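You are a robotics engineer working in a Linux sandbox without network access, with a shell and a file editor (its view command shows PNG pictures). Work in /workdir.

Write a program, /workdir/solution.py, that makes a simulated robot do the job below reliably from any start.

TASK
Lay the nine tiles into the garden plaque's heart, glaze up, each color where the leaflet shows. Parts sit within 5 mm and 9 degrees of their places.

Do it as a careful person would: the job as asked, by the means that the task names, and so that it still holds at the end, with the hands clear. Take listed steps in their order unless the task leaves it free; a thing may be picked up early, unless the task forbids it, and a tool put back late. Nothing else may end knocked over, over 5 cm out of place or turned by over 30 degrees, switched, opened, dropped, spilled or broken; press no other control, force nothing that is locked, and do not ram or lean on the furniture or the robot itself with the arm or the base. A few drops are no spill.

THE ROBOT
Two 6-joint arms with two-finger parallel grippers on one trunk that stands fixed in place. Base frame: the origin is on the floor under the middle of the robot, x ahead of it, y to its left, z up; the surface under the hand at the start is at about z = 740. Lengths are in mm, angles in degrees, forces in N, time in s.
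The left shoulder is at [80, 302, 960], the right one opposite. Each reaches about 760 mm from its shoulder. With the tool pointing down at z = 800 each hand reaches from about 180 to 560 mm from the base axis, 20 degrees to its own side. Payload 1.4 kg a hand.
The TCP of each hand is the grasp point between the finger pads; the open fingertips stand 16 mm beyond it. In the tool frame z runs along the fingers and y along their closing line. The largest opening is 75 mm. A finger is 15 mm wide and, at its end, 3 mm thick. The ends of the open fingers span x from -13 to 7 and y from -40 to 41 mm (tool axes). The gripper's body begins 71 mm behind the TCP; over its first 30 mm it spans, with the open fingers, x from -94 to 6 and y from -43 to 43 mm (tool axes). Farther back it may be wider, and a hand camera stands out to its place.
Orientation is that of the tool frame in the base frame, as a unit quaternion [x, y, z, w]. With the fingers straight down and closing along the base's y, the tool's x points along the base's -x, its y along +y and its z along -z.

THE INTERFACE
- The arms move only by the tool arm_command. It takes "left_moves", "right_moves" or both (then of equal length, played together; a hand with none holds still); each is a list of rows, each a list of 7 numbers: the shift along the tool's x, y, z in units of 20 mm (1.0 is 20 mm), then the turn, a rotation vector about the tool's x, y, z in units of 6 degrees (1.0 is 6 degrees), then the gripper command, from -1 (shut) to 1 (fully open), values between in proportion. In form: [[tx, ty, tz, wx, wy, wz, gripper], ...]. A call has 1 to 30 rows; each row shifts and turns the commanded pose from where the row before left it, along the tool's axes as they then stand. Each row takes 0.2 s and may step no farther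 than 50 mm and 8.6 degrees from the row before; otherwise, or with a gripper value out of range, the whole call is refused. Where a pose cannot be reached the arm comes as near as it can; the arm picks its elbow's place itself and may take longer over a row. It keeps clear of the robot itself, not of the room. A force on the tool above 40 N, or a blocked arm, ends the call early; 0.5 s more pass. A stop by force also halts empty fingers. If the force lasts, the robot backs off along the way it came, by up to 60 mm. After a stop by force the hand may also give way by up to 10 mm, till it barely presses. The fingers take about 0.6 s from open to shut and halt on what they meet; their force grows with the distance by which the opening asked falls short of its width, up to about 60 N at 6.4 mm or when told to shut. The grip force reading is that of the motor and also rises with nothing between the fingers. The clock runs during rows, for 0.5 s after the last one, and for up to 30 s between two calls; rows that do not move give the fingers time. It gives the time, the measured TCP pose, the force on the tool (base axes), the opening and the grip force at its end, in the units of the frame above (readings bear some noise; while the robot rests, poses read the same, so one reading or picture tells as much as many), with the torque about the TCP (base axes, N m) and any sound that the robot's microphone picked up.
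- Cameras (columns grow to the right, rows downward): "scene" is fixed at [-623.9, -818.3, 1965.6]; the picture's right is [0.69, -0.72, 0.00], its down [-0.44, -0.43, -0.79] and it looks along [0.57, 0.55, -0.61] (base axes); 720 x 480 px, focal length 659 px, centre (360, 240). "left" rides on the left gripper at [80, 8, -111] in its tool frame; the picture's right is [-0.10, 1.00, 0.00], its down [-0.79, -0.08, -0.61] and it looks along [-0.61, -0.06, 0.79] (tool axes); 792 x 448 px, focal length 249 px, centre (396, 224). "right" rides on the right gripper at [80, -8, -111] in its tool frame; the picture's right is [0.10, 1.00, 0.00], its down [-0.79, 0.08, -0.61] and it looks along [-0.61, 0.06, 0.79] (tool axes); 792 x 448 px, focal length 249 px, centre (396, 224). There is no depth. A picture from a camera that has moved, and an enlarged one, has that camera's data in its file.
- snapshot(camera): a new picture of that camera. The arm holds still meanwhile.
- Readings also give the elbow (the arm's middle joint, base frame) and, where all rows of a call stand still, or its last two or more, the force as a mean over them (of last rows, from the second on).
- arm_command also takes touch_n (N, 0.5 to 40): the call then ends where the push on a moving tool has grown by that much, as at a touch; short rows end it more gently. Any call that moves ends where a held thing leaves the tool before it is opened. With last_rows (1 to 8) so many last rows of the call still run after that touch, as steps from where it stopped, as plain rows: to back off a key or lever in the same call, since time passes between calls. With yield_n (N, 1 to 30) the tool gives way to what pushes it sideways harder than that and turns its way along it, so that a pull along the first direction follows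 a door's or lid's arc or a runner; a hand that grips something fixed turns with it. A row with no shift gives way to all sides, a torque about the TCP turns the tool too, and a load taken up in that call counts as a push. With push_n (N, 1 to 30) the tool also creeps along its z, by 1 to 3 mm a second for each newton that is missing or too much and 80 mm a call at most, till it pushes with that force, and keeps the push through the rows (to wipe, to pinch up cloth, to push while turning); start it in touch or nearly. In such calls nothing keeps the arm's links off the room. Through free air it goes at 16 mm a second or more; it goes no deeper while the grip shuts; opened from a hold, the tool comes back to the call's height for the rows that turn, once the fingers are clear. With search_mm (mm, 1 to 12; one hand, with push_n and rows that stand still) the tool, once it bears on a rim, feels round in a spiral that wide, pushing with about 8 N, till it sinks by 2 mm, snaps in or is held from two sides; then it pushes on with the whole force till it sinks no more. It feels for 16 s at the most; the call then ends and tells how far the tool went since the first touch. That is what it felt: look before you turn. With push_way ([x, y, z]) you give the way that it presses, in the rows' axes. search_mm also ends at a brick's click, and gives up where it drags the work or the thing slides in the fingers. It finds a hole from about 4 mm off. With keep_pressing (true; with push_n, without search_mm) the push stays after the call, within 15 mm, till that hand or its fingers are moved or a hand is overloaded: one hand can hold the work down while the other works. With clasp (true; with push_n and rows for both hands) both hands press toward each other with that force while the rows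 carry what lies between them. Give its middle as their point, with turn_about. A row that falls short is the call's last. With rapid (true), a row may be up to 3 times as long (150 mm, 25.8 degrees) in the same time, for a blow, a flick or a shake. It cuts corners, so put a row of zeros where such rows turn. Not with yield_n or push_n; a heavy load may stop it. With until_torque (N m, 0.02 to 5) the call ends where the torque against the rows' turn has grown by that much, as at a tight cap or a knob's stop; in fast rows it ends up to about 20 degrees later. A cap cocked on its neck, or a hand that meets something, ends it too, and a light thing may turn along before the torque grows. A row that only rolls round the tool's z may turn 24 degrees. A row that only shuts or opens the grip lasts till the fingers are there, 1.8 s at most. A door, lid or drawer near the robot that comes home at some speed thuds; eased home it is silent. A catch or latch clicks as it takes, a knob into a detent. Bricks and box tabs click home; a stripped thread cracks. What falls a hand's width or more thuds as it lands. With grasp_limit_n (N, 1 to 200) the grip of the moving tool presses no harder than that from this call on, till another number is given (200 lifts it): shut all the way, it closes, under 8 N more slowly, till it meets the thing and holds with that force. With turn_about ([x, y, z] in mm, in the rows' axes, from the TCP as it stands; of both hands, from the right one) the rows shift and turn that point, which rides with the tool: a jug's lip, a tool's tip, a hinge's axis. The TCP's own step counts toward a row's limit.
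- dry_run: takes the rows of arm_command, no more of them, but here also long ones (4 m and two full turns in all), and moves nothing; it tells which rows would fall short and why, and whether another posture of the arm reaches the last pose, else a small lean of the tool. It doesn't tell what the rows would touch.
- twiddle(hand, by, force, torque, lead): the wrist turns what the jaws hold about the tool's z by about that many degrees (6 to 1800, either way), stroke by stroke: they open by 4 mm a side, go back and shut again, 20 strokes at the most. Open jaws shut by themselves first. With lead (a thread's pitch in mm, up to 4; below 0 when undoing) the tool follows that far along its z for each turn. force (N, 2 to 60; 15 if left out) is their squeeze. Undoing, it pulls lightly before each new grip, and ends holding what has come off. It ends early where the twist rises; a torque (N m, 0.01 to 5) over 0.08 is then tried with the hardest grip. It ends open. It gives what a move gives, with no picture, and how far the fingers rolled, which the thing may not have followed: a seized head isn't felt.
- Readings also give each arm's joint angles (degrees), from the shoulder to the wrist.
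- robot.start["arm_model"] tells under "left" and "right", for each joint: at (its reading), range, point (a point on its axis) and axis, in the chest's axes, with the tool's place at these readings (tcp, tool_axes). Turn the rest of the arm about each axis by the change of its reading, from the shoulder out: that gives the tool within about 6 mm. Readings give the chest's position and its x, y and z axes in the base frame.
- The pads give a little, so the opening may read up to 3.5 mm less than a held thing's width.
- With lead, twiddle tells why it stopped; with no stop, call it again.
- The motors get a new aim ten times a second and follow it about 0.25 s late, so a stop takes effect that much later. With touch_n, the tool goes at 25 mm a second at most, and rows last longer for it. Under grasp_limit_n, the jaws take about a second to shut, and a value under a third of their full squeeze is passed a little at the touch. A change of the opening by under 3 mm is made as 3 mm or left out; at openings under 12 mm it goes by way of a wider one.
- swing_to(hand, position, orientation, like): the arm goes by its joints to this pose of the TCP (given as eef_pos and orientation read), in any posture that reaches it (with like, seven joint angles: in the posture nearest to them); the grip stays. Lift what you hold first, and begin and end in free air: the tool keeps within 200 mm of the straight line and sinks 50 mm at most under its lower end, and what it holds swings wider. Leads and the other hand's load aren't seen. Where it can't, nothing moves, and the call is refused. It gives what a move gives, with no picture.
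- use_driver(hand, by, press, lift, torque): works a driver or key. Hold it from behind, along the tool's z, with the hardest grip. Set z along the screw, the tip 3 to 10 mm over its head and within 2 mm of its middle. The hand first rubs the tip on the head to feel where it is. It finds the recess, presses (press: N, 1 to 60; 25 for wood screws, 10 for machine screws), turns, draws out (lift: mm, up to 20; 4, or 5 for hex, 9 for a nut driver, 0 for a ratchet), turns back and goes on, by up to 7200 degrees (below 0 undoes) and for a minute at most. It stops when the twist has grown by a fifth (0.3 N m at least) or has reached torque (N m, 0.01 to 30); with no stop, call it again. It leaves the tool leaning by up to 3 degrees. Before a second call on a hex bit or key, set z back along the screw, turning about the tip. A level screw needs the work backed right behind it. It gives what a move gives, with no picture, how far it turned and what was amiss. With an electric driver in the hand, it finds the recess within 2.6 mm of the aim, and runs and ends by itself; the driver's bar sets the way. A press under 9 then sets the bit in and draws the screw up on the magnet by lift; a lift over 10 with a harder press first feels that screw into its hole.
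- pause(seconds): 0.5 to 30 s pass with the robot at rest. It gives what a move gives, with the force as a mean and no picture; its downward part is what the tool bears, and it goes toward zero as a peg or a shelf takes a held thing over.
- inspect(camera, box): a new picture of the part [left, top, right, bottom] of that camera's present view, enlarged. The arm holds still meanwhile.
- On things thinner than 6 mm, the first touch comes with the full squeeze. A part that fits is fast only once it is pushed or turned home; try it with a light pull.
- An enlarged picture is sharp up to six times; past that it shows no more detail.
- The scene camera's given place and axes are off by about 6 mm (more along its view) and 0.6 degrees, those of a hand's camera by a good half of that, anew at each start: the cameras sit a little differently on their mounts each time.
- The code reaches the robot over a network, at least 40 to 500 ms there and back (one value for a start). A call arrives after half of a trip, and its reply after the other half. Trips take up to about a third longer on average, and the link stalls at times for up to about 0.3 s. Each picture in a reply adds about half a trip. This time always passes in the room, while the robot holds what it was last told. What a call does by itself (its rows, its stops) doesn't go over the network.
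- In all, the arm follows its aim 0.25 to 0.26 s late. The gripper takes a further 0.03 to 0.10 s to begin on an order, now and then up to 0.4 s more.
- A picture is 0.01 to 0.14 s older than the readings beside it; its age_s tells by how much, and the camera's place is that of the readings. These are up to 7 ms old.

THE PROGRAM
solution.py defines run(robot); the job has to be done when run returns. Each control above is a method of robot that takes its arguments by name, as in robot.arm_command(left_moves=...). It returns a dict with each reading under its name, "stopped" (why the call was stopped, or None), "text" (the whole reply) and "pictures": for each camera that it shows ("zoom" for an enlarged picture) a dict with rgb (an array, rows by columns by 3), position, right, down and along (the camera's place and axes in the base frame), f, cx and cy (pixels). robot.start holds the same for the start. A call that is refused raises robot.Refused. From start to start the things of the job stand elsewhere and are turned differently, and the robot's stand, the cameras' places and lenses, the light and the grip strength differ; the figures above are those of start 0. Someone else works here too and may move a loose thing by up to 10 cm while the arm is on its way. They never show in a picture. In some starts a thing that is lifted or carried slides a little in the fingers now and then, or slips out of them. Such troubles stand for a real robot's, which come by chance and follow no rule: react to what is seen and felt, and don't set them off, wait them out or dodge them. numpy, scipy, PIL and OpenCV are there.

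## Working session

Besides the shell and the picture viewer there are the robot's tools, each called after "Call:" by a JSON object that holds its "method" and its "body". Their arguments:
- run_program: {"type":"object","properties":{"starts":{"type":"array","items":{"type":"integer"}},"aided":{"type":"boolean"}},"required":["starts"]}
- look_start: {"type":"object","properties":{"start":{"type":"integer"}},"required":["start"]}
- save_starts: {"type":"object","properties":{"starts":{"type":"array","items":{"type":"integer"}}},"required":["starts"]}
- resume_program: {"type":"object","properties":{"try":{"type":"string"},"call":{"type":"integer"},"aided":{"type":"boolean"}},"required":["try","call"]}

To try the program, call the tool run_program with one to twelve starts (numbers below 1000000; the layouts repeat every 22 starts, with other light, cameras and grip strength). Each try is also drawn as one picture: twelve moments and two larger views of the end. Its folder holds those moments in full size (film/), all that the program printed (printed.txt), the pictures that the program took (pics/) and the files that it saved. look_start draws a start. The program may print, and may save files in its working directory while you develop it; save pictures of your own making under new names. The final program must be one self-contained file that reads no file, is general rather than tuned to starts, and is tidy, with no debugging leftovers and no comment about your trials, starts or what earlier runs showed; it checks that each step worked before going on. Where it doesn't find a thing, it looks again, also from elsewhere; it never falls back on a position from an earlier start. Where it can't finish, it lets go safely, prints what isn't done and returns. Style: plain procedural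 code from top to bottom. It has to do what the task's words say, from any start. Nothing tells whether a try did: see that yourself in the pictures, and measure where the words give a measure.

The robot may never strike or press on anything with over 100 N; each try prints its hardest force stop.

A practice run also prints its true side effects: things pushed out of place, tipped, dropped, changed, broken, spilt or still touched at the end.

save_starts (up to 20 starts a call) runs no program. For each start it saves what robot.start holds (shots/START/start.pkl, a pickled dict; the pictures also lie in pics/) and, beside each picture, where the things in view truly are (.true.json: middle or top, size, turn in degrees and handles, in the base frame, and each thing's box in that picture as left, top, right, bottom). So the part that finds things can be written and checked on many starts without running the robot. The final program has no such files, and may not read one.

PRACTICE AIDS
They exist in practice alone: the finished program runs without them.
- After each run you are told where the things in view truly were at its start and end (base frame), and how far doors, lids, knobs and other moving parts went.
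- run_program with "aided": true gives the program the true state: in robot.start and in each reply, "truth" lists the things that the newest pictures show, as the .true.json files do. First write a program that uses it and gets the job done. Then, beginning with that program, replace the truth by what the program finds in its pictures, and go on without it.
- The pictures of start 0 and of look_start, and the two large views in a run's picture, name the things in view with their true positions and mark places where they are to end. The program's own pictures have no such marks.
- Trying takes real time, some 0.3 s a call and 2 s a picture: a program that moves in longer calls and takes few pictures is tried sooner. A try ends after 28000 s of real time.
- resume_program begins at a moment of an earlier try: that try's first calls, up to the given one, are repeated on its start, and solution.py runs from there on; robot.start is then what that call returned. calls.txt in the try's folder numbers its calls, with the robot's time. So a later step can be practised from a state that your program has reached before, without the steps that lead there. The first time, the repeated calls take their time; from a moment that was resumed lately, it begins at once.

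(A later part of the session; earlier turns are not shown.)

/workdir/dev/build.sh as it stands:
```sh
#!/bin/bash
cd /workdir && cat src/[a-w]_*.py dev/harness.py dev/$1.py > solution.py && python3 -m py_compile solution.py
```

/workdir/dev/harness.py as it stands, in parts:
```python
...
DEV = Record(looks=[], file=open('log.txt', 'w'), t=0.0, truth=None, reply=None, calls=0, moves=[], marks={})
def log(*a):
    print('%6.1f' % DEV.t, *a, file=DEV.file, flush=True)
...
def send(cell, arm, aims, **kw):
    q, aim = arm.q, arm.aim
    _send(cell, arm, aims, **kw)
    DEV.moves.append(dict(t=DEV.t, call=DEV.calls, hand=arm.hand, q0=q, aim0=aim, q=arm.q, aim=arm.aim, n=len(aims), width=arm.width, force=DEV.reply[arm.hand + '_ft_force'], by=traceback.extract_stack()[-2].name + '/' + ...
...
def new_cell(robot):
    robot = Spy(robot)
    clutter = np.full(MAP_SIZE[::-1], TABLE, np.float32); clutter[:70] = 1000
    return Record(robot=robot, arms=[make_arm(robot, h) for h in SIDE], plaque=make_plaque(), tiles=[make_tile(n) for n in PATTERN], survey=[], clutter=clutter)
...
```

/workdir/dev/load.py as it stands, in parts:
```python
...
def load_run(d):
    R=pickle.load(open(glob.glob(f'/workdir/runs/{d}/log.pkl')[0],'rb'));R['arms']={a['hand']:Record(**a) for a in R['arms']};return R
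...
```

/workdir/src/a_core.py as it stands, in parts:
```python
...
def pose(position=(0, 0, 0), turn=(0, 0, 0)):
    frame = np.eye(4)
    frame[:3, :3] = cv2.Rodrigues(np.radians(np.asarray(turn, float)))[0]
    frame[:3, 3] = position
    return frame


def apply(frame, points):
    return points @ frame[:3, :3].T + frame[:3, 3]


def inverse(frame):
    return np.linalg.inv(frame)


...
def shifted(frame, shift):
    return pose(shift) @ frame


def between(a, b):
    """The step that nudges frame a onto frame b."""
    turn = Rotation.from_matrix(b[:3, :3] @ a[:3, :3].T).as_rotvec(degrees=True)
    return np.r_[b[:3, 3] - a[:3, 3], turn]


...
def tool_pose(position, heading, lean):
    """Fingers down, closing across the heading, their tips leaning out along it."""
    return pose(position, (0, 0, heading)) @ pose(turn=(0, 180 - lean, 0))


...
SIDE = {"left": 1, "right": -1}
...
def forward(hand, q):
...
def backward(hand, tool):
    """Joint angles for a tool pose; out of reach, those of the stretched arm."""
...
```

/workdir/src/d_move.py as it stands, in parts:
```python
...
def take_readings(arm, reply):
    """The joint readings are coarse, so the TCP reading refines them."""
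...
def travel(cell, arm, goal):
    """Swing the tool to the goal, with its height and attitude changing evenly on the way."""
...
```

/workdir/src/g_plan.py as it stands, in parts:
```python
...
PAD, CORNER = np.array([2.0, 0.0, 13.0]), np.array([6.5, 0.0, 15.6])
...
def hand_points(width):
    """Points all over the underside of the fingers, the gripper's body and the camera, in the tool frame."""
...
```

```bash
cd /workdir/dev; cat > t20.py <<'E'
exec(open('load.py').read())
R=load_run(sys.argv[1])
for m in R['moves']:
    if m['hand']==sys.argv[2] and m['by'].startswith('travel') and float(sys.argv[3])<m['t']<float(sys.argv[4]):
        print('%.1f %-16s'%(m['t'],m['by'][:16]),'aim',m['aim'].round(0),'lead',m['aim']-m['q'],'d',between(forward(m['hand'],m['q']),forward(m['hand'],m['aim'])).round(1))
E
python3 t20.py 017_start10 right 0 620
```

```text
6.1 travel/park      aim [-39.  19.  90.  72.  90.  -9.] lead [-0.4   0.34 -0.46 -0.26 -0.1  -0.2 ] d [ 1.2 -3.5 -0.3 -0.2 -0.4 -0.2]
77.1 travel/fly       aim [-3. 26. 78. 67. 89. -5.] lead [ 0.14  0.45 -0.49 -0.34 -0.16  0.09] d [ 3.5  1.3 -0.8  0.2 -0.4  0.1]
81.5 travel/fly       aim [34. 34. 66. 62. 90. -1.] lead [ 0.24  0.46  0.12 -0.83  0.23  0.08] d [ 1.8  2.8 -3.5 -0.  -0.3  0.1]
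86.7 travel/fly       aim [ 24. -23. 137.  23.  90.   2.] lead [ 0.03 -0.28  0.7  -0.89  0.54  0.7 ] d [ 0.5 -0.7 -1.3  0.3 -0.4 -0.8]
93.4 travel/fly       aim [ 35.  38.  74.  56. 116.  66.] lead [ 0.36  0.91 -0.72  0.41  0.51  0.74] d [ 0.2  2.2 -3.4 -0.4  0.  -0.4]
99.8 travel/fly       aim [24. 34. 94. 22. 91.  3.] lead [-0.4   0.34  0.25 -0.56 -0.7  -0.71] d [ 0.8 -1.7 -3.4  0.2  0.1  0.6]
108.7 travel/fly       aim [ 18.  34.  82.  44.  75. -35.] lead [-0.39  0.86 -0.87  0.49 -0.74 -0.39] d [ 1.9 -0.7 -2.3  0.4  0.5  0.2]
115.6 travel/fly       aim [24. 58. 30. 86. 94. 32.] lead [ 0.05  1.16 -0.93  0.44  0.19  0.31] d [ 0.4  0.2 -5.4 -0.4  0.5 -0.3]
120.3 travel/fly       aim [11. 32. 74. 69. 96. 50.] lead [-0.25 -1.18  1.27 -0.94  0.25  0.51] d [-0.2 -2.3  2.3 -0.  -0.9 -0.8]
126.7 travel/fly       aim [-18.  25.  84.  62.  85. -29.] lead [-0.48 -0.73  0.32 -0.17 -0.72 -0.53] d [-0.7 -1.3  3.1  0.4 -0.8  0.1]
130.1 travel/fly       aim [-11.   4. 107.  69.  90.  -7.] lead [ 0.3  -0.51  0.55  0.39  0.3   0.57] d [-4.   1.6  0.4 -0.2  0.5 -0.3]
135.9 travel/fly       aim [40. 30. 72. 77. 90.  4.] lead [ 0.44  0.58 -0.26  0.12  0.29  0.3 ] d [-1.   2.  -2.4 -0.5  0.2  0.1]
152.2 travel/park      aim [ 0. 24. 81. 74. 90. -1.] lead [-0.44 -1.1   1.1  -0.82 -0.35 -0.13] d [-1.2 -1.7  1.5  0.4 -0.8 -0.3]
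156.8 travel/park      aim [-40.  19.  89.  72.  90.  -6.] lead [-0.43 -0.86  0.68 -0.51 -0.6  -0.25] d [-1.1 -0.1  1.5  0.  -0.9 -0.2]
224.9 travel/fly       aim [-3. 25. 91. 65. 90. 45.] lead [ 0.29  0.36  0.78 -0.71  0.01  0.85] d [-0.9  2.2 -5.4  0.   0.4 -0.6]
230.7 travel/fly       aim [ 38.  25. 100.  55.  90. 101.] lead [ 0.59  0.56  0.57 -0.77  0.3   1.05] d [-2.2  1.9 -6.  -0.5  0.1 -0.5]
233.5 travel/take      aim [ 38.  33. 106.  40.  90. 101.] lead [ 0.49  0.67  0.56 -0.66  0.3   0.27] d [-3.9 -0.1 -6.4 -0.6  0.3  0.2]
250.4 travel/hover_ove aim [17. 62. 46. 72. 92. 19.] lead [-0.22  0.8  -0.39  0.09  0.16 -0.25] d [ 0.2 -2.5 -4.7 -0.3  0.4  0. ]
319.6 travel/fly       aim [ -6.  53.  53.  73.  90. -36.] lead [-0.58 -0.18 -1.01  0.32 -0.5  -0.58] d [ 3.  -3.8  5.   0.4 -0.9 -0. ]
322.3 travel/take      aim [ -6.  57.  63.  60.  90. -37.] lead [-0.48  0.86  0.47 -0.66 -0.3  -0.58] d [-2.5 -3.  -8.7  0.4  0.7  0.1]
339.8 travel/hover_ove aim [21. 60. 51. 70. 89. 23.] lead [-0.13  0.18 -0.03  0.1  -0.63  0.16] d [-0.9  0.6 -1.   0.5  0.5 -0.3]
373.2 travel/fly       aim [46. 64. 31. 80. 97. 54.] lead [-0.1  -0.12  1.64 -1.07  0.76  0.26] d [ 1.5 -2.7 -6.3 -0.8 -0.2 -0.4]
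375.9 travel/take      aim [46. 66. 43. 65. 97. 53.] lead [-0.18  0.66  0.82 -0.9   0.62 -0.32] d [ 1.3 -3.9 -9.4 -0.9 -0.1  0.1]
398.9 travel/hover_ove aim [ 30.  60.  49.  65.  91. -13.] lead [-0.9  -1.67  0.79 -0.99 -0.61 -0.9 ] d [ 7.2 -3.3  9.9  1.4 -1.3  0.1]
444.6 travel/fly       aim [-27.  54.  51.  60.  92.   8.] lead [-0.52  0.55 -2.38  0.69  0.16  0.21] d [ 3.8 -7.4  6.4 -0.6 -1.  -0.8]
447.4 travel/take      aim [-27.  58.  60.  47.  92.   9.] lead [-0.53  2.21 -1.86  0.18  0.11  0.06] d [  0.5  -5.8 -10.1   0.2   0.5  -0.6]
478.5 travel/fly       aim [-26.  54.  51.  60.  92.   9.] lead [-0.24  2.79 -3.91  1.78 -0.23 -0.  ] d [ 4.  -3.5 -5.5  0.5  0.5 -0.2]
481.2 travel/take      aim [-26.  58.  61.  47.  92.   9.] lead [-0.18  2.28 -1.94  0.33 -0.29 -0.17] d [  2.   -1.9 -10.5   0.5   0.5   0.1]
512.5 travel/fly       aim [-26.  54.  51.  60.  92.   9.] lead [-0.29  2.58 -3.54  1.47 -0.16 -0.25] d [ 3.5 -4.3 -5.4  0.3  0.4 -0. ]
515.2 travel/take      aim [-26.  58.  61.  47.  92.   9.] lead [-0.29  2.51 -2.47  0.83 -0.28 -0.31] d [  1.5  -3.  -10.2   0.6   0.7   0.1]
546.3 travel/fly       aim [-27.  54.  51.  60.  92.   9.] lead [-0.4   2.73 -4.01  1.8  -0.25 -0.34] d [ 3.6 -5.2 -4.6  0.4  0.4 -0. ]
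549.0 travel/take      aim [-26.  58.  61.  47.  92.   9.] lead [-0.33  2.53 -3.18  0.84 -0.31 -0.4 ] d [ 4.6 -4.9 -7.   0.3  0.1  0.1]
580.1 travel/fly       aim [-26.  54.  50.  60.  92.   9.] lead [-0.56  3.05 -4.71  2.23 -0.33 -0.64] d [ 3.6 -6.7 -4.1  0.4  0.5  0.1]
582.9 travel/take      aim [-26.  58.  61.  47.  92.   9.] lead [-0.58  3.01 -3.71  1.43 -0.4  -0.77] d [ 2.8 -6.4 -8.8  0.5  0.6  0.3]
616.2 travel/park      aim [-40.  19.  89.  72.  90.  -6.] lead [-1.08  0.94 -2.58  0.86  0.38 -1.14] d [  1.3 -11.1   5.2  -0.8  -0.4   0.1]
```

```bash
cd /workdir/dev; cat > t21.py <<'E'
exec(open('load.py').read())
R=load_run(sys.argv[1])
for m in R['moves']:
    if m['hand']==sys.argv[2] and float(sys.argv[3])<m['t']<float(sys.argv[4]):
        print('%.1f %-14s'%(m['t'],m['by'][:14]),'j3 %.0f'%m['aim'][2],'dq',(m['q']-m['q0']).round(1),'lead',(m['aim']-m['q']).round(1),'d',between(forward(m['hand'],m['q']),forward(m['hand'],m['aim'])).round(1)[:3])
E
python3 t21.py 017_start10 right 368 448
```

```text
368.1 hoist/rise     j3 50 dq [ -0.1 -10.1  -0.3   6.2  -0.    0. ] lead [-0.6 -1.  -0.   0.1 -0.1 -0.4] d [ 2.9 -3.8  7.6]
373.2 travel/fly     j3 31 dq [ 25.2  10.2 -21.    7.5   6.4  30. ] lead [-0.1 -0.1  1.6 -1.1  0.8  0.3] d [ 1.5 -2.7 -6.3]
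375.9 travel/take    j3 43 dq [  0.1   1.2  12.9 -14.3   0.1   0.4] lead [-0.2  0.7  0.8 -0.9  0.6 -0.3] d [ 1.3 -3.9 -9.4]
377.4 trim/come_down j3 42 dq [ 0.   0.1 -0.7 -0.2  0.2 -0.2] lead [-0.5 -0.2  0.4 -0.4  0.4 -0.5] d [ 4.5 -4.4 -0.6]
378.8 trim/come_down j3 42 dq [-0.2 -0.  -0.9  1.2  0.1 -0.3] lead [-0.6 -0.   0.6 -0.5  0.3 -0.4] d [ 4.2 -4.8 -2.5]
380.2 trim/come_down j3 41 dq [-0.   0.  -1.1  0.9  0.1  0.1] lead [-0.6 -0.1  0.8 -0.5  0.2 -0.4] d [ 3.9 -5.5 -3.1]
381.6 trim/come_down j3 40 dq [-0.1  0.1 -1.6  1.4  0.1  0.1] lead [-0.6 -0.2  1.3 -0.9  0.1 -0.5] d [ 3.3 -5.3 -3.9]
382.9 trim/come_down j3 38 dq [-0.  -0.  -0.9  0.8 -0.1  0.1] lead [-0.5 -0.   0.6 -0.5  0.2 -0.6] d [ 3.6 -4.7 -2.6]
384.3 trim/come_down j3 37 dq [ 0.   0.3 -1.4  1.7  0.1 -0.4] lead [-0.5 -0.3  1.1 -0.9  0.1 -0.4] d [ 3.8 -3.8 -2.2]
385.7 trim/come_down j3 36 dq [ 0.   0.6 -2.3  1.4 -0.   0.3] lead [-0.5 -0.7  2.  -1.4  0.1 -0.5] d [ 3.1 -4.3 -3.1]
387.1 trim/come_down j3 33 dq [-0.   0.5 -1.3  0.6  0.  -0. ] lead [-0.4 -0.5  1.  -0.7  0.1 -0.5] d [ 3.3 -3.2  0.3]
389.7 hoist/come_dow j3 32 dq [ 0.   8.5 -0.7 -3.1 -0.  -0.1] lead [-0.4  0.5  0.4 -0.5  0.1 -0.5] d [ 2.  -4.1 -6.3]
391.5 set_fingers/ta j3 32 dq [-0.   0.3 -1.7  1.  -0.  -0. ] lead [-0.4 -0.4  1.4 -1.2  0.1 -0.5] d [ 2.8 -2.8 -3. ]
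393.7 hoist/rise     j3 30 dq [ 0.1 -3.5 -5.2  7.   0.  -0. ] lead [-0.5 -4.   4.5 -2.8  0.1 -0.5] d [ 5.7 -0.7 14.7]
398.9 travel/hover_o j3 49 dq [-15.5 -10.7  22.9 -13.   -5.  -65.8] lead [-0.9 -1.7  0.8 -1.  -0.6 -0.9] d [ 7.2 -3.3  9.9]
401.1 trim/come_down j3 47 dq [-0.6 -0.1 -0.3 -1.6 -0.3 -0.6] lead [-0.8 -0.4 -0.4 -0.4 -0.3 -0.5] d [ 6.9 -3.2  4.7]
402.5 trim/come_down j3 47 dq [-0.  -0.1 -0.4  0.5  0.   0.3] lead [-0.8 -0.5 -0.2 -0.1 -0.3 -0.5] d [ 5.6 -4.2  4.7]
403.9 trim/come_down j3 46 dq [-0.   0.1 -0.5  1.   0.   0.2] lead [-0.8 -0.6 -0.2 -0.3 -0.3 -0.7] d [ 6.6 -3.9  5.4]
405.2 trim/come_down j3 46 dq [ 0.   0.  -0.6  0.2 -0.  -0.2] lead [-0.9 -0.5 -0.1 -0.2 -0.3 -0.6] d [ 5.4 -4.8  4.6]
406.8 trim/come_down j3 45 dq [-0.1 -0.  -0.1  0.6 -0.   0.1] lead [-0.8 -0.5 -0.6 -0.1 -0.3 -0.7] d [ 6.5 -3.5  6.2]
408.1 trim/come_down j3 45 dq [ 0.  -0.1  0.  -0.  -0.  -0.1] lead [-0.7 -0.5 -0.7  0.3 -0.3 -0.6] d [ 5.5 -3.7  6.7]
409.6 trim/come_down j3 45 dq [ 0.  -0.  -0.1  0.6  0.   0.1] lead [-0.7 -0.5 -0.6  0.  -0.3 -0.7] d [ 5.9 -3.1  6.3]
411.6 hoist/come_dow j3 45 dq [-0.   4.2 -0.7 -2.4 -0.2 -0. ] lead [-0.7  0.4  0.  -0.8 -0.1 -0.7] d [ 4.7 -4.  -3.8]
413.0 trim/lay       j3 44 dq [ 0.   0.6 -0.6 -0.4  0.1 -0.4] lead [-0.7 -0.8 -0.1 -0.2 -0.2 -0.4] d [ 6.1 -3.1  6.9]
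414.4 trim/lay       j3 44 dq [-0.  -0.  -0.3  0.5 -0.1  0.4] lead [-0.7 -0.5 -0.4  0.1 -0.1 -0.6] d [ 5.2 -3.9  5.6]
415.8 trim/lay       j3 44 dq [-0.  -0.  -0.2  0.9  0.  -0.1] lead [-0.7 -0.3 -0.5 -0.1 -0.1 -0.6] d [ 6.3 -3.3  4.7]
417.1 trim/lay       j3 43 dq [-0.   0.  -0.4 -0.   0.   0.1] lead [-0.7 -0.2 -0.3 -0.1 -0.1 -0.7] d [ 4.9 -4.   2.7]
418.6 trim/lay       j3 43 dq [-0.1  0.2 -0.2  0.2 -0.1 -0.2] lead [-0.6 -0.3 -0.5 -0.  -0.  -0.6] d [ 5.5 -3.3  4.1]
420.0 trim/lay       j3 43 dq [ 0.   0.2 -0.3  0.4  0.   0.1] lead [-0.6 -0.3 -0.4 -0.2 -0.  -0.6] d [ 5.7 -3.   4. ]
421.4 trim/lay       j3 42 dq [ 0.   0.2  0.1 -0.2 -0.  -0.3] lead [-0.6 -0.3 -0.8  0.1 -0.  -0.4] d [ 6.2 -2.3  5.8]
423.6 trim/lay       j3 42 dq [-0.1 -0.1  0.6 -0.4 -0.  -0. ] lead [-0.8 -0.2 -1.3  0.5 -0.  -0.5] d [ 7.7 -4.   6.9]
425.0 trim/lay       j3 43 dq [-0.2  0.  -0.5  0.8  0.  -0.2] lead [-0.8 -0.5 -0.2 -0.3 -0.  -0.5] d [ 6.6 -4.6  4.6]
426.4 trim/lay       j3 42 dq [-0.1  0.1 -0.5 -0.2 -0.   0.1] lead [-0.8 -0.3 -0.2 -0.4 -0.  -0.6] d [ 6.6 -4.6  2.8]
427.7 trim/lay       j3 42 dq [-0.1  0.4 -0.3 -0.3  0.1 -0.1] lead [-0.7 -0.4 -0.4  0.  -0.1 -0.6] d [ 5.7 -4.2  5.1]
429.1 trim/lay       j3 42 dq [-0.   0.1  0.5  0.2 -0.1 -0. ] lead [-0.6 -0.4 -1.2  0.4 -0.  -0.5] d [ 7.2 -2.7  7.9]
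430.8 trim/lay       j3 42 dq [-0.  -0.  -0.1  0.6  0.   0.1] lead [-0.6 -0.5 -0.6 -0.2 -0.  -0.6] d [ 6.7 -2.2  6.3]
432.2 trim/lay       j3 42 dq [ 0.2 -0.2  0.6 -0.9  0.  -0.2] lead [-0.7 -0.3 -1.3  0.4 -0.  -0.5] d [ 7.4 -2.6  8.1]
434.3 set_fingers/le j3 42 dq [-0.1 -0.2  0.3 -0.  -0.  -0.1] lead [-0.6 -0.3 -1.   0.2 -0.  -0.5] d [ 6.4 -2.6  6.1]
437.2 hoist/rise     j3 43 dq [ 0.1 -8.9  0.3  5.5  0.  -0. ] lead [-0.6 -1.1 -0.6 -0.1 -0.  -0.5] d [ 6.6 -2.8 11.6]
444.6 travel/fly     j3 51 dq [-55.8  -5.   10.5 -12.7   0.9  21.5] lead [-0.5  0.6 -2.4  0.7  0.2  0.2] d [ 3.8 -7.4  6.4]
447.4 travel/take    j3 60 dq [ -0.    2.2   8.5 -12.3   0.1   0.7] lead [-0.5  2.2 -1.9  0.2  0.1  0.1] d [  0.5  -5.8 -10.1]
```

```bash
cd /workdir/runs/017_start10; ls; head -c 1500 calls.txt; echo; sed -n 150,156p calls.txt | cut -c1-400
```

```text
calls.txt
film
film.png
l.txt
log.pkl
log.txt
pics
printed.txt
solution.py
1 0.3 s inspect
2 6.1 s arm_command
3 12.5 s arm_command
4 12.6 s snapshot
5 16.6 s arm_command
6 16.6 s snapshot
7 22.8 s arm_command
8 22.9 s snapshot
9 28.6 s arm_command
10 28.7 s snapshot
11 31.6 s arm_command
12 35.1 s arm_command
13 35.1 s snapshot
14 41.9 s arm_command
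15 42.0 s snapshot
16 47.1 s arm_command
17 47.2 s snapshot
18 53.5 s arm_command
19 53.6 s snapshot
20 56.8 s arm_command
21 56.9 s snapshot
22 62.5 s arm_command
23 62.6 s snapshot
24 62.8 s inspect
25 68.1 s arm_command
26 72.7 s arm_command
27 77.1 s arm_command
28 81.5 s arm_command
29 81.6 s snapshot
30 86.7 s arm_command
31 86.8 s snapshot
32 93.4 s arm_command
33 93.5 s snapshot
34 99.8 s arm_command
35 99.8 s snapshot
36 105.3 s arm_command
37 108.7 s arm_command
38 108.8 s snapshot
39 115.6 s arm_command
40 115.7 s snapshot
41 120.3 s arm_command
42 120.4 s snapshot
43 126.7 s arm_command
44 126.8 s snapshot
45 130.1 s arm_command
46 130.2 s snapshot
47 135.9 s arm_command
48 135.9 s snapshot
49 152.2 s arm_command
50 156.8 s arm_command
51 161.0 s arm_command
52 165.2 s arm_command
53 165.3 s inspect
54 168.1 s arm_command
55 169.5 s arm_command
56 170.9 s arm_command
57 172.2 s arm_command
58 173.6 s arm_command
59 175.0 s arm_command
60 176.4 s arm_command
61 177.9 s arm_command
62 179.3 s arm_command
63 181.1 s arm_command
64 181.2 s inspect
65 182.9 s arm_command
66 184.3 s arm_command
67 185.7 s arm_command
68 187.1 s arm_command
69 188.5 s arm_command
70 189.9 s arm_command
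71 191.2 s a
150 330.6 s arm_command
151 331.8 s arm_command
152 334.1 s arm_command
153 339.8 s arm_command
154 339.8 s inspect
155 341.9 s arm_command
156 344.1 s arm_command
```

```bash
cd /workdir/dev; cat > t22.py <<'E'
exec(open('load.py').read())
for run in sys.argv[1:]:
  R=load_run(run)
  for hand in SIDE:
    print(run,hand)
    grp=[];last=-99;n=0
    for m in R['moves']:
        if m['hand']!=hand: continue
        n+=1
        if m['by'].startswith('trim'):
            if m['t']-last>5: grp.append([])
            last=m['t'];grp[-1].append(np.r_[m['t'],n,m['aim'],m['aim']-m['q'],between(forward(hand,m['q']),forward(hand,m['aim']))])
    for g in grp[:14]:
        a=np.mean(g,0);print('t %4.0f call %3d n%2d'%(a[0],a[1],len(g)),'j1 %3.0f j3 %3.0f'%(a[2],a[4]),'lead',a[8:14].round(1),'d',a[14:].round(1))
E
python3 t22.py 017_start10 017_start0
```

```text
017_start10 left
t  181 call  25 n16 j1  19 j3  57 lead [-0.1 -0.  -1.   0.5 -0.1 -0.2] d [ 3.1 -0.6  5.3 -0.2 -0.5 -0.2]
t  755 call  70 n 2 j1   8 j3 102 lead [-0.1  0.  -0.6  0.  -0.1 -0. ] d [ 4.  -0.2  1.9 -0.1 -0.5  0. ]
t 1125 call  88 n12 j1  17 j3  97 lead [ 0.2 -0.3 -0.3  0.3  0.2 -0. ] d [ 1.6 -1.1  2.8  0.1 -0.4 -0.2]
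017_start10 right
t  237 call  20 n 3 j1  38 j3 106 lead [ 0.2 -0.1 -0.2 -0.2  0.1 -0. ] d [ 1.3  2.2  1.2  0.2 -0.4  0.2]
t  281 call  45 n38 j1  17 j3  38 lead [-0.2 -0.2 -0.1 -0.   0.  -0.2] d [ 1.7 -1.   2.1  0.1 -0.4 -0. ]
t  327 call  71 n 4 j1  -6 j3  62 lead [-0.4 -0.  -0.4 -0.2 -0.2 -0.2] d [ 2.6 -3.   1.4  0.1 -0.6 -0.2]
t  353 call  84 n14 j1  21 j3  50 lead [-0.5 -0.3 -0.5  0.2 -0.3 -0.4] d [ 3.8 -2.1  4.4  0.6 -0.5 -0.1]
t  382 call  99 n 8 j1  46 j3  39 lead [-0.6 -0.2  1.  -0.7  0.2 -0.5] d [ 3.7 -4.5 -2.2 -0.2 -0.1 -0.1]
t  417 call 118 n21 j1  29 j3  44 lead [-0.7 -0.4 -0.5 -0.  -0.1 -0.6] d [ 6.2 -3.5  5.4  0.6 -0.8 -0.1]
t  460 call 142 n16 j1 -27 j3  75 lead [-0.3  0.5 -1.9  0.4 -0.1 -0.3] d [ 5.7 -6.   4.2 -0.5 -0.8  0. ]
t  494 call 162 n16 j1 -27 j3  77 lead [-0.4  0.5 -2.   0.5 -0.2 -0.3] d [ 5.9 -6.3  4.6 -0.4 -0.9 -0. ]
t  528 call 182 n16 j1 -27 j3  78 lead [-0.5  0.6 -2.2  0.6 -0.2 -0.4] d [ 6.  -7.4  5.1 -0.4 -0.9 -0.1]
t  562 call 202 n16 j1 -27 j3  80 lead [-0.7  0.7 -2.2  0.7 -0.3 -0.5] d [ 5.3 -8.6  4.6 -0.4 -0.8 -0. ]
t  596 call 222 n16 j1 -27 j3  81 lead [-0.9  0.6 -2.3  0.7 -0.4 -0.7] d [  4.7 -10.3   5.2  -0.3  -0.8  -0.1]
t  810 call 244 n16 j1  41 j3  70 lead [-1.2 -0.4  0.9  0.1 -0.5 -1.3] d [ 3.7 -8.1 -0.5  0.4  0.4 -0.1]
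t  845 call 264 n16 j1  41 j3  74 lead [-1.2 -0.2  0.4  0.5 -0.1 -1.3] d [ 4.7 -7.9  0.1  0.1  0.1 -0.1]
t  877 call 281 n11 j1  41 j3  77 lead [-1.2 -0.3  0.1  0.6 -0.1 -1.2] d [ 5.6 -7.1  1.5  0.2 -0.1 -0.1]
017_start0 left
t  172 call  17 n 3 j1 -10 j3  45 lead [ 0.2 -0.  -0.3  0.2  0.1 -0. ] d [ 1.  -1.7  2.   0.1 -0.1 -0.1]
t  198 call  26 n 3 j1 -10 j3  51 lead [ 0.1 -0.1 -0.2 -0.  -0.1 -0.1] d [ 1.4 -1.3  2.3  0.1 -0.3 -0.3]
t  223 call  34 n 2 j1 -10 j3  52 lead [ 0.2 -0.  -0.3  0.4 -0.1 -0.2] d [ 0.5 -2.3  1.5  0.1  0.1 -0.4]
t  249 call  43 n 3 j1 -10 j3  51 lead [ 0.2 -0.1 -0.2  0.1  0.1 -0.1] d [ 0.7 -1.4  1.6  0.2 -0.1 -0.2]
t  271 call  52 n 8 j1 -10 j3  49 lead [ 0.2 -0.2  0.4 -0.8  0.1 -0.1] d [ 1.6 -2.   0.7  0.2 -0.5 -0.3]
t  314 call  71 n16 j1  63 j3  44 lead [-0.1 -0.1  0.5 -0.9  0.4 -0.2] d [ 2.8  0.1 -1.  -0.1 -0.6  0.1]
t  343 call  87 n 9 j1  63 j3  46 lead [ 0.1 -0.1  0.5 -0.9  0.5 -0.3] d [ 1.6 -1.  -0.4 -0.1 -0.7 -0.1]
t  394 call 116 n40 j1  30 j3  84 lead [-0.3 -0.4 -0.4 -0.8  0.2 -0.3] d [ 7.2  0.1  5.3 -0.4 -1.4  0.1]
t  445 call 142 n 3 j1 -13 j3 121 lead [-0.5 -0.1 -0.3 -0.6 -0.2 -0.4] d [ 4.6  2.9  1.1 -0.  -1.   0.1]
t  462 call 149 n 2 j1  17 j3  51 lead [-0.3 -0.5 -0.6 -0.1 -0.  -0.4] d [ 4.9  0.9  6.1 -0.4 -1.1 -0.1]
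t  662 call 160 n 3 j1  46 j3  86 lead [ 0.1 -0.1 -0.  -0.1  0.4 -0.1] d [ 1.3 -0.5  1.1  0.1 -0.5 -0.2]
t  688 call 171 n13 j1  16 j3  54 lead [-0.  -0.4 -0.4  0.1 -0.1 -0.3] d [ 2.4 -0.7  4.7 -0.2 -0.6 -0.3]
t  722 call 184 n 3 j1 -32 j3  65 lead [-0.1 -0.1 -0.5 -0.1 -0.1 -0.1] d [ 2.2  2.4  1.9  0.3 -0.6  0. ]
t  758 call 196 n 4 j1 -19 j3  69 lead [-0.1 -0.1 -0.2  0.2 -0.  -0. ] d [ 0.   1.   1.6  0.  -0.1  0.1]
017_start0 right
t  499 call  22 n 9 j1   9 j3  86 lead [ 0.1 -0.1 -0.3 -0.4 -0.1 -0.2] d [ 3.6  1.4  3.9  0.1 -0.9  0.3]
t  531 call  39 n16 j1  39 j3  50 lead [ 0.2 -0.5 -0.4 -0.7  0.3 -0.5] d [ 4.3  4.3  9.   0.6 -1.6  0.4]
t  571 call  56 n 8 j1   8 j3  76 lead [ 0.1 -0.2 -0.4 -0.2 -0.2 -0.4] d [ 3.4  1.3  2.7  0.3 -0.8  0.5]
t  609 call  71 n 5 j1  11 j3  72 lead [-0.1 -0.2 -0.2  0.2 -0.2 -0. ] d [ 0.9 -0.3  2.   0.2 -0.1 -0.1]
t  872 call  90 n12 j1  20 j3  48 lead [-0.  -0.2  0.1  0.3  0.  -0.2] d [-0.7 -0.5  1.5 -0.1  0.1  0.2]
t 1084 call 110 n 1 j1  34 j3  54 lead [-0.2  0.2 -0.7  0.4 -0.2 -0.1] d [ 2.4 -0.8  1.7  0.2 -0.1 -0.1]
t 1143 call 143 n58 j1  34 j3  52 lead [-0.2 -0.3 -0.7  0.4 -0.  -0.3] d [ 3.8 -0.3  6.4  0.3 -0.6  0.1]
t 1216 call 186 n16 j1  33 j3  58 lead [-0.5 -0.1 -0.8  0.7 -0.3 -0.4] d [ 3.6 -2.9  4.   0.1 -0.1  0. ]
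```

```bash
cd /workdir; cat > dev/x9.py <<'E'
def run(robot):
    cell = new_cell(robot)
    L, R = cell.arms
    def shiver(arm, a, sign=1, joint=5, amp=1.0):
        u = np.eye(6)[joint] * sign * amp
        send(cell, arm, [a + u * k for k in (1, -1, 0.7, 0)])
    def report(arm, a, what):
        qs = []
        for s in (1, -1, 1, -1):
            send(cell, arm, [a + s * k * np.array([2, 2, 2, 2, 2, 2.]) for k in (1, -1, 0.7, -0.5, 0.3, 0, 0)])
            qs.append(arm.q)
        q = np.mean(qs, 0)
        log(what, 'lead', a - q, 'd', between(forward(arm.hand, q), forward(arm.hand, a)))
    try:
        arm = R
        travel(cell, arm, tool_pose((560, -420, 860), -15, 15)); a = arm.aim
        log(a)
        report(arm, a, 'start'); report(arm, a, 'start')
        for k in range(40): shiver(arm, a)
        report(arm, a, 'after 40 shivers')
        for k in range(40): shiver(arm, a, -1)
        report(arm, a, 'after 40 reverse shivers')
        for k in range(40): send(cell, arm, [a])
        report(arm, a, 'after 40 still')
        for k in range(30): shiver(arm, a, 1, 1, 2.0)
        report(arm, a, 'after 30 jolts')
        for k in range(30): send(cell, arm, [a + np.array([0.013, 0.011, 0.007, 0.017, 0.01, 0.01]) * (k + 1)])
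        send(cell, arm, [a])
        report(arm, a, 'after 30 tiny')
        f = forward(arm.hand, a)
        t0 = DEV.t
        r = cell.robot.swing_to(hand=arm.hand, position=[float(v) for v in f[:3, 3]], orientation=[float(v) for v in Rotation.from_matrix(f[:3, :3]).as_quat()], like=[float(v) for v in np.insert(a, 2, 0)])
        log('swing', DEV.t - t0, r['text'])
        report(arm, a, 'after swing')
        log(DEV.reply['text'])
    except Exception:
        log(traceback.format_exc()); print('EXC')
E
dev/build.sh x9
```

```text
(no output)
```

Call:
{"method": "run_program", "body": {"starts": [10]}}

```text
start 10: the program ran to its end; ended at 292 s after 215 calls; force stops 0; side effects: none; picture: runs/018_start10/film.png
truly, at the start (base frame, mm): teal mosaic tile middle [390.0, 77.0, 747.0], turned -95.0 degrees; orange mosaic tile middle [421.0, 197.0, 747.0], turned 173.0 degrees; green mosaic tile middle [622.0, 102.0, 747.0], turned -87.0 degrees; yellow mosaic tile middle [352.0, -148.0, 747.0], turned -140.0 degrees; pink mosaic tile middle [457.0, 276.0, 747.0], turned -25.0 degrees; blue mosaic tile middle [503.0, -373.0, 747.0], turned -12.0 degrees; red mosaic tile middle [392.0, -505.0, 747.0], turned 157.0 degrees; purple mosaic tile middle [560.0, -288.0, 747.0], turned -163.0 degrees; white mosaic tile middle [516.0, -525.0, 747.0], turned -34.0 degrees; garden plaque middle [515.0, -100.0, 749.0], turned -90.0 degrees; purple candle jar middle [515.0, -630.0, 771.0], turned -90.0 degrees
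truly, at the end (base frame, mm): teal mosaic tile middle [390.0, 77.0, 747.0], turned -95.0 degrees; orange mosaic tile middle [421.0, 197.0, 747.0], turned 173.0 degrees; green mosaic tile middle [622.0, 102.0, 747.0], turned -87.0 degrees; yellow mosaic tile middle [352.0, -148.0, 747.0], turned -140.0 degrees; pink mosaic tile middle [457.0, 276.0, 747.0], turned -25.0 degrees; blue mosaic tile middle [503.0, -373.0, 747.0], turned -12.0 degrees; red mosaic tile middle [392.0, -505.0, 747.0], turned 157.0 degrees; purple mosaic tile middle [560.0, -288.0, 747.0], turned -163.0 degrees; white mosaic tile middle [516.0, -525.0, 747.0], turned -34.0 degrees; purple candle jar middle [515.0, -630.0, 771.0], turned -90.0 degrees; blue candle jar middle [560.0, -715.0, 771.0], turned -90.0 degrees; green candle jar middle [465.0, -715.0, 771.0], turned -90.0 degrees; garden plaque middle [515.0, -100.0, 749.0], turned -90.0 degrees; wick bar middle [575.0, -800.0, 748.0], turned 2.0 degrees; wick bar middle [580.0, -848.0, 748.0], turned -1.0 degrees; leaflet middle [788.0, -37.0, 873.0], turned -91.0 degrees
```

```bash
cd /workdir; cat runs/018_start10/log.txt | cut -c1-250
```

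```text
   4.1 [-13.49  57.35  46.17  61.48  90.39   1.45]
  13.8 start lead [ 0.04 -0.26  0.12 -0.1   0.06  0.11] d [ 0.43  0.2   1.7  -0.09 -0.22 -0.07]
  23.5 start lead [ 0.   -0.14 -0.47  0.1  -0.01  0.08] d [ 1.82 -0.31  3.38 -0.09 -0.51 -0.07]
  89.1 after 40 shivers lead [-0.57  0.59 -1.57  0.77 -0.11 -0.47] d [ 1.17 -5.54  2.16 -0.06 -0.21 -0.08]
 155.2 after 40 reverse shivers lead [-0.06  1.49 -3.31  1.53 -0.03  0.05] d [ 4.87 -1.59  2.35 -0.03 -0.29 -0.1 ]
 196.1 after 40 still lead [-0.01  1.61 -3.87  1.85 -0.03  0.13] d [ 5.85 -1.28  3.88 -0.03 -0.41 -0.12]
 247.7 after 30 jolts lead [-0.36  1.07 -3.41  2.14 -0.03 -0.42] d [ 2.81 -4.25  6.26 -0.12 -0.18  0.05]
 281.6 after 30 tiny lead [-0.34  1.85 -5.08  2.83 -0.06 -0.57] d [ 5.84 -4.77  7.29 -0.18 -0.38  0.23]
 282.4 swing 0.7999999999999545 time_s: 282.4
left_eef_pos: [292.2, 411.6, 955.4]
left_orientation: [0.0, 1.0, 0.004, -0.007]
left_ft_force: [-0.3, -0.5, -0.4]
left_ft_torque: [0.01, 0.01, 0.02]
left_gripper_width: 75.0
left_grasp_force: 0.1
left_joint angles: [-21.6, 6.4, 0.0, 103.6, 70.6, 90.7, -21.6]
left_elbow: [106.0, 318.0, 1221.9]
right_eef_pos: [561.6, -419.9, 867.2]
right_orientation: [0.132, 0.981, -0.018, 0.138]
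right_ft_force: [-11.0, 2.3, -2.2]
right_ft_torque: [-0.02, -0.07, -0.02]
right_gripper_width: 75.0
right_grasp_force: 0.1
right_joint angles: [-13.5, 56.3, 0.0, 46.6, 61.0, 90.3, 1.7]
right_elbow: [293.0, -356.0, 1106.8]
chest position: [0.1, 0.1, 960.2]
chest axes: [[1.0, 0.0, 0.0], [0.0, 1.0, 0.0], [0.0, 0.0, 1.0]]
 292.0 after swing lead [ 0.05 -0.46  0.92 -0.63  0.02  0.05] d [-0.25  0.51 -0.17 -0.04 -0.17 -0.01]
 292.0 time_s: 292.0
left_eef_pos: [292.2, 411.6, 955.4]
left_orientation: [0.0, 1.0, 0.004, -0.007]
left_ft_force: [-1.0, 0.6, -0.3]
left_ft_torque: [-0.03, 0.01, 0.01]
left_gripper_width: 75.0
left_grasp_force: 0.0
left_joint angles: [-21.6, 6.4, 0.0, 103.6, 70.6, 90.7, -21.6]
left_elbow: [106.0, 318.0, 1221.9]
right_eef_pos: [564.3, -421.3, 863.2]
right_orientation: [0.128, 0.982, -0.018, 0.134]
right_ft_force: [-8.1, 1.7, -0.4]
right_ft_torque: [-0.01, -0.06, -0.01]
right_gripper_width: 75.0
right_grasp_force: 0.0
right_joint angles: [-13.5, 58.1, 0.0, 44.1, 62.2, 90.5, 1.4]
right_elbow: [296.9, -356.8, 1100.0]
right joints allow a turn about the tool's z of: [120.0, -120.0]
chest position: [0.1, 0.1, 960.2]
chest axes: [[1.0, 0.0, 0.0], [0.0, 1.0, 0.0], [0.0, 0.0, 1.0]]
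```

```bash
cd /workdir; cat > dev/x9.py <<'E'
import os
def run(robot):
    cell = new_cell(robot)
    L, R = cell.arms
    arm = R
    def rows(rs):
        r = cell.robot.arm_command(right_moves=[[*map(float, np.array(x) / (20, 20, 20, 6, 6, 6)), 1.0] for x in rs]); take_readings(arm, r)
    def sync(a):
        f = forward(arm.hand, a)
        cell.robot.swing_to(hand=arm.hand, position=[float(v) for v in f[:3, 3]], orientation=[float(v) for v in Rotation.from_matrix(f[:3, :3]).as_quat()], like=[float(v) for v in np.insert(a, 2, 0)])
    def report(a, what):
        qs = []
        for s in (1, -1):
            send(cell, arm, [a + s * k * np.array([2, 2, 2, 2, 2, 2.]) for k in (1, -1, 0.7, -0.5, 0.3, 0, 0)])
            qs.append(arm.q)
        q = np.mean(qs, 0)
        log(what, 'drift in tool axes', between(np.eye(4), inverse(forward(arm.hand, a)) @ forward(arm.hand, q)))
        sync(a)
    try:
        travel(cell, arm, tool_pose((450, -320, 860), 0, 0)); a = arm.aim; sync(a)
        report(a, 'start')
        u = np.eye(6)[5]; y = np.eye(6)[1]
        which = int(os.getcwd().split('start')[-1]) if 'start' in os.getcwd() else int(abs(robot.start['left_eef_pos'][0]) * 10) % 3
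        log(os.getcwd(), which)
        tests = [('shiver', lambda: send(cell, arm, [a + u * k for k in (1, -1, 0.7, 0)])),
                 ('shiver+2 still', lambda: send(cell, arm, [a + u * k for k in (1, -1, 0.7, 0, 0, 0)])),
                 ('shiver x3', lambda: send(cell, arm, [a + 3 * u * k for k in (1, -1, 0.7, 0)])),
                 ('y +5 -5', lambda: rows([5 * y, -5 * y])),
                 ('y +0.5 -0.5', lambda: rows([.5 * y, -.5 * y])),
                 ('y +0.15x4 -0.6', lambda: rows([.15 * y] * 4 + [-.6 * y])),
                 ('roll +1 -1', lambda: rows([u, -u])),
                 ('3 shivers a call', lambda: send(cell, arm, [a + u * k for k in (1, -1, 0.7, 0) * 3]))]
        for name, f in tests:
            for k in range(25): f()
            report(a, name)
    except Exception:
        log(traceback.format_exc()); print('EXC')
E
dev/build.sh x9
```

```text
(no output)
```

Call:
{"method": "run_program", "body": {"starts": [10]}}

```text
start 10: the program ran to its end; ended at 357 s after 229 calls; force stops 0; side effects: none; picture: runs/019_start10/film.png
truly, at the start (base frame, mm): teal mosaic tile middle [390.0, 77.0, 747.0], turned -95.0 degrees; orange mosaic tile middle [421.0, 197.0, 747.0], turned 173.0 degrees; green mosaic tile middle [622.0, 102.0, 747.0], turned -87.0 degrees; yellow mosaic tile middle [352.0, -148.0, 747.0], turned -140.0 degrees; pink mosaic tile middle [457.0, 276.0, 747.0], turned -25.0 degrees; blue mosaic tile middle [503.0, -373.0, 747.0], turned -12.0 degrees; red mosaic tile middle [392.0, -505.0, 747.0], turned 157.0 degrees; purple mosaic tile middle [560.0, -288.0, 747.0], turned -163.0 degrees; white mosaic tile middle [516.0, -525.0, 747.0], turned -34.0 degrees; garden plaque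 middle [515.0, -100.0, 749.0], turned -90.0 degrees; purple candle jar middle [515.0, -630.0, 771.0], turned -90.0 degrees
truly, at the end (base frame, mm): teal mosaic tile middle [390.0, 77.0, 747.0], turned -95.0 degrees; orange mosaic tile middle [421.0, 197.0, 747.0], turned 173.0 degrees; green mosaic tile middle [622.0, 102.0, 747.0], turned -87.0 degrees; yellow mosaic tile middle [352.0, -148.0, 747.0], turned -140.0 degrees; pink mosaic tile middle [457.0, 276.0, 747.0], turned -25.0 degrees; blue mosaic tile middle [503.0, -373.0, 747.0], turned -12.0 degrees; red mosaic tile middle [392.0, -505.0, 747.0], turned 157.0 degrees; purple mosaic tile middle [560.0, -288.0, 747.0], turned -163.0 degrees; white mosaic tile middle [516.0, -525.0, 747.0], turned -34.0 degrees; garden plaque middle [515.0, -100.0, 749.0], turned -90.0 degrees; purple candle jar middle [515.0, -630.0, 771.0], turned -90.0 degrees; green candle jar middle [465.0, -715.0, 771.0], turned -90.0 degrees; blue candle jar middle [560.0, -715.0, 771.0], turned -90.0 degrees; leaflet middle [788.0, -37.0, 873.0], turned -91.0 degrees
```

```bash
cd /workdir; cat runs/019_start10/log.txt | cut -c1-250
```

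```text
   8.4 start drift in tool axes [ 0.85 -0.73  1.11 -0.01  0.23  0.05]
   9.2 /workdir/runs/019_start10 10
  48.8 shiver drift in tool axes [ 1.24  2.51  0.19  0.04  0.2  -0.06]
  99.2 shiver+2 still drift in tool axes [ 1.73  2.73 -1.3  -0.   -0.01  0.04]
 139.5 shiver x3 drift in tool axes [ 1.42 -0.16  1.14  0.03  0.45 -0.  ]
 169.5 y +5 -5 drift in tool axes [2.11 0.51 1.21 0.04 0.31 0.07]
 199.7 y +0.5 -0.5 drift in tool axes [ 2.13  0.61  0.24 -0.01  0.37 -0.04]
 244.9 y +0.15x4 -0.6 drift in tool axes [ 0.16 -5.29  0.09  0.08  0.19 -0.11]
 275.6 roll +1 -1 drift in tool axes [ 0.45 -0.26  1.   -0.02  0.08 -0.07]
 356.3 3 shivers a call drift in tool axes [ 4.92  7.57  0.7  -0.    0.13 -0.05]
```

```bash
cd /workdir/dev; nproc; cat t14.py; cat > t23.py <<'E'
exec(open('load.py').read())
arm=Record(hand='left',zero=np.zeros(6),stand=np.zeros(3),drift=np.zeros(3))
for lean in (0,15,27,32,37,42,47,52,56,60,65):
    out=[]
    for lim in (36,30,22):
        for r in np.arange(800,400,-1.):
            t=shifted(tool_pose((0,0,0),0,lean)@pose(-CORNER),(60+r,300,750))
            q=backward('left',t)
            if q[2]>lim: out.append(r);break
    P=apply(t,hand_points(60))
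    print(lean,out,q,'lowest body',P[-21:-12,2].min().round(0)-750,'cam',P[-12:,2].min().round(0)-750)
E
python3 t23.py
```

```text
2
exec(open('load.py').read())
def true_cell(s):
    T=truth(s)
    arms=[Record(hand=h,zero=np.zeros(6),stand=np.zeros(3),drift=np.zeros(3)) for h in SIDE]
    cell=Record(arms=arms,plaque=make_plaque(),tiles=[make_tile(n) for n in PATTERN],clutter=np.full(MAP_SIZE[::-1],TABLE,np.float32))
    cell.clutter[:70]=1000
    cell.plaque.pose=pose((*(T['garden plaque']['centre'][:2] if 'garden plaque' in T else {3:(565,-50),4:(565,0),17:(515,-50)}.get(s,(515,-50))),740),(0,0,-45))
    for t in cell.tiles:
        if t.name in T: t.pose=pose((*T[t.name]['centre'][:2],747.5),(0,0,T[t.name]['yaw']))
    for n,t in T.items():
        if 'jar' in n: paint(cell.clutter,at_height(arc(t['centre'][:2],34,0,350,10),0),808)
    return cell
if __name__=='__main__':
    for n in PATTERN: print(n,[(g.heading,round(g.width),round(g.cost,1)) for g in grips_of(make_tile(n)) if g.heading<180])
    for s in range(22):
        cell=true_cell(s);out=[];t0=time.time()
        for t in cell.tiles:
            if t.pose is None: out.append(t.name+':?');continue
            o=t.name[:2]+':'
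            for k in range(3):
                way,stop=plan(cell,t)
                if way is None: o+='NONE%d'%min(np.hypot(*(t.pose[:3,3]-shoulder(h))[:2]) for h in SIDE);break
                o+='%s%d/%.1f'%(way.arm.hand[0].upper(),way.lean,way.grip.cost)
                if stop is None: break
                o+='>';t.pose=stop
            t.pose=cell.plaque.pose@t.place;out.append(o)
        print(s,' '.join(out),'%.0fs'%(time.time()-t0))
0 [np.float64(473.0), np.float64(478.0), np.float64(482.0)] [-0.   80.35 23.03 76.61 90.   -0.  ] lowest body 88.0 cam 119.0
15 [np.float64(541.0), np.float64(546.0), np.float64(549.0)] [-0.   79.18 24.42 61.4  90.   -0.  ] lowest body 84.0 cam 95.0
27 [np.float64(596.0), np.float64(600.0), np.float64(604.0)] [-0.   80.77 23.31 48.92 90.   -0.  ] lowest body 77.0 cam 70.0
32 [np.float64(618.0), np.float64(622.0), np.float64(626.0)] [-0.   81.42 23.62 42.96 90.   -0.  ] lowest body 73.0 cam 58.0
37 [np.float64(639.0), np.float64(644.0), np.float64(647.0)] [-0.   81.93 24.62 36.45 90.   -0.  ] lowest body 69.0 cam 46.0
42 [np.float64(660.0), np.float64(664.0), np.float64(668.0)] [-0.   83.83 23.21 30.96 90.   -0.  ] lowest body 64.0 cam 33.0
47 [np.float64(679.0), np.float64(683.0), np.float64(687.0)] [-0.   84.97 23.73 24.3  90.   -0.  ] lowest body 59.0 cam 20.0
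52 [np.float64(696.0), np.float64(701.0), np.float64(705.0)] [-0.   86.94 22.91 18.15 90.   -0.  ] lowest body 53.0 cam 7.0
56 [np.float64(709.0), np.float64(714.0), np.float64(718.0)] [-0.   88.46 22.62 12.92 90.   -0.  ] lowest body 48.0 cam -3.0
60 [np.float64(721.0), np.float64(725.0), np.float64(729.0)] [-0.   89.13 24.29  6.58 90.   -0.  ] lowest body 43.0 cam -14.0
65 [np.float64(734.0), np.float64(738.0), np.float64(742.0)] [-0.   91.64 23.22  0.14 90.   -0.  ] lowest body 36.0 cam -27.0
```

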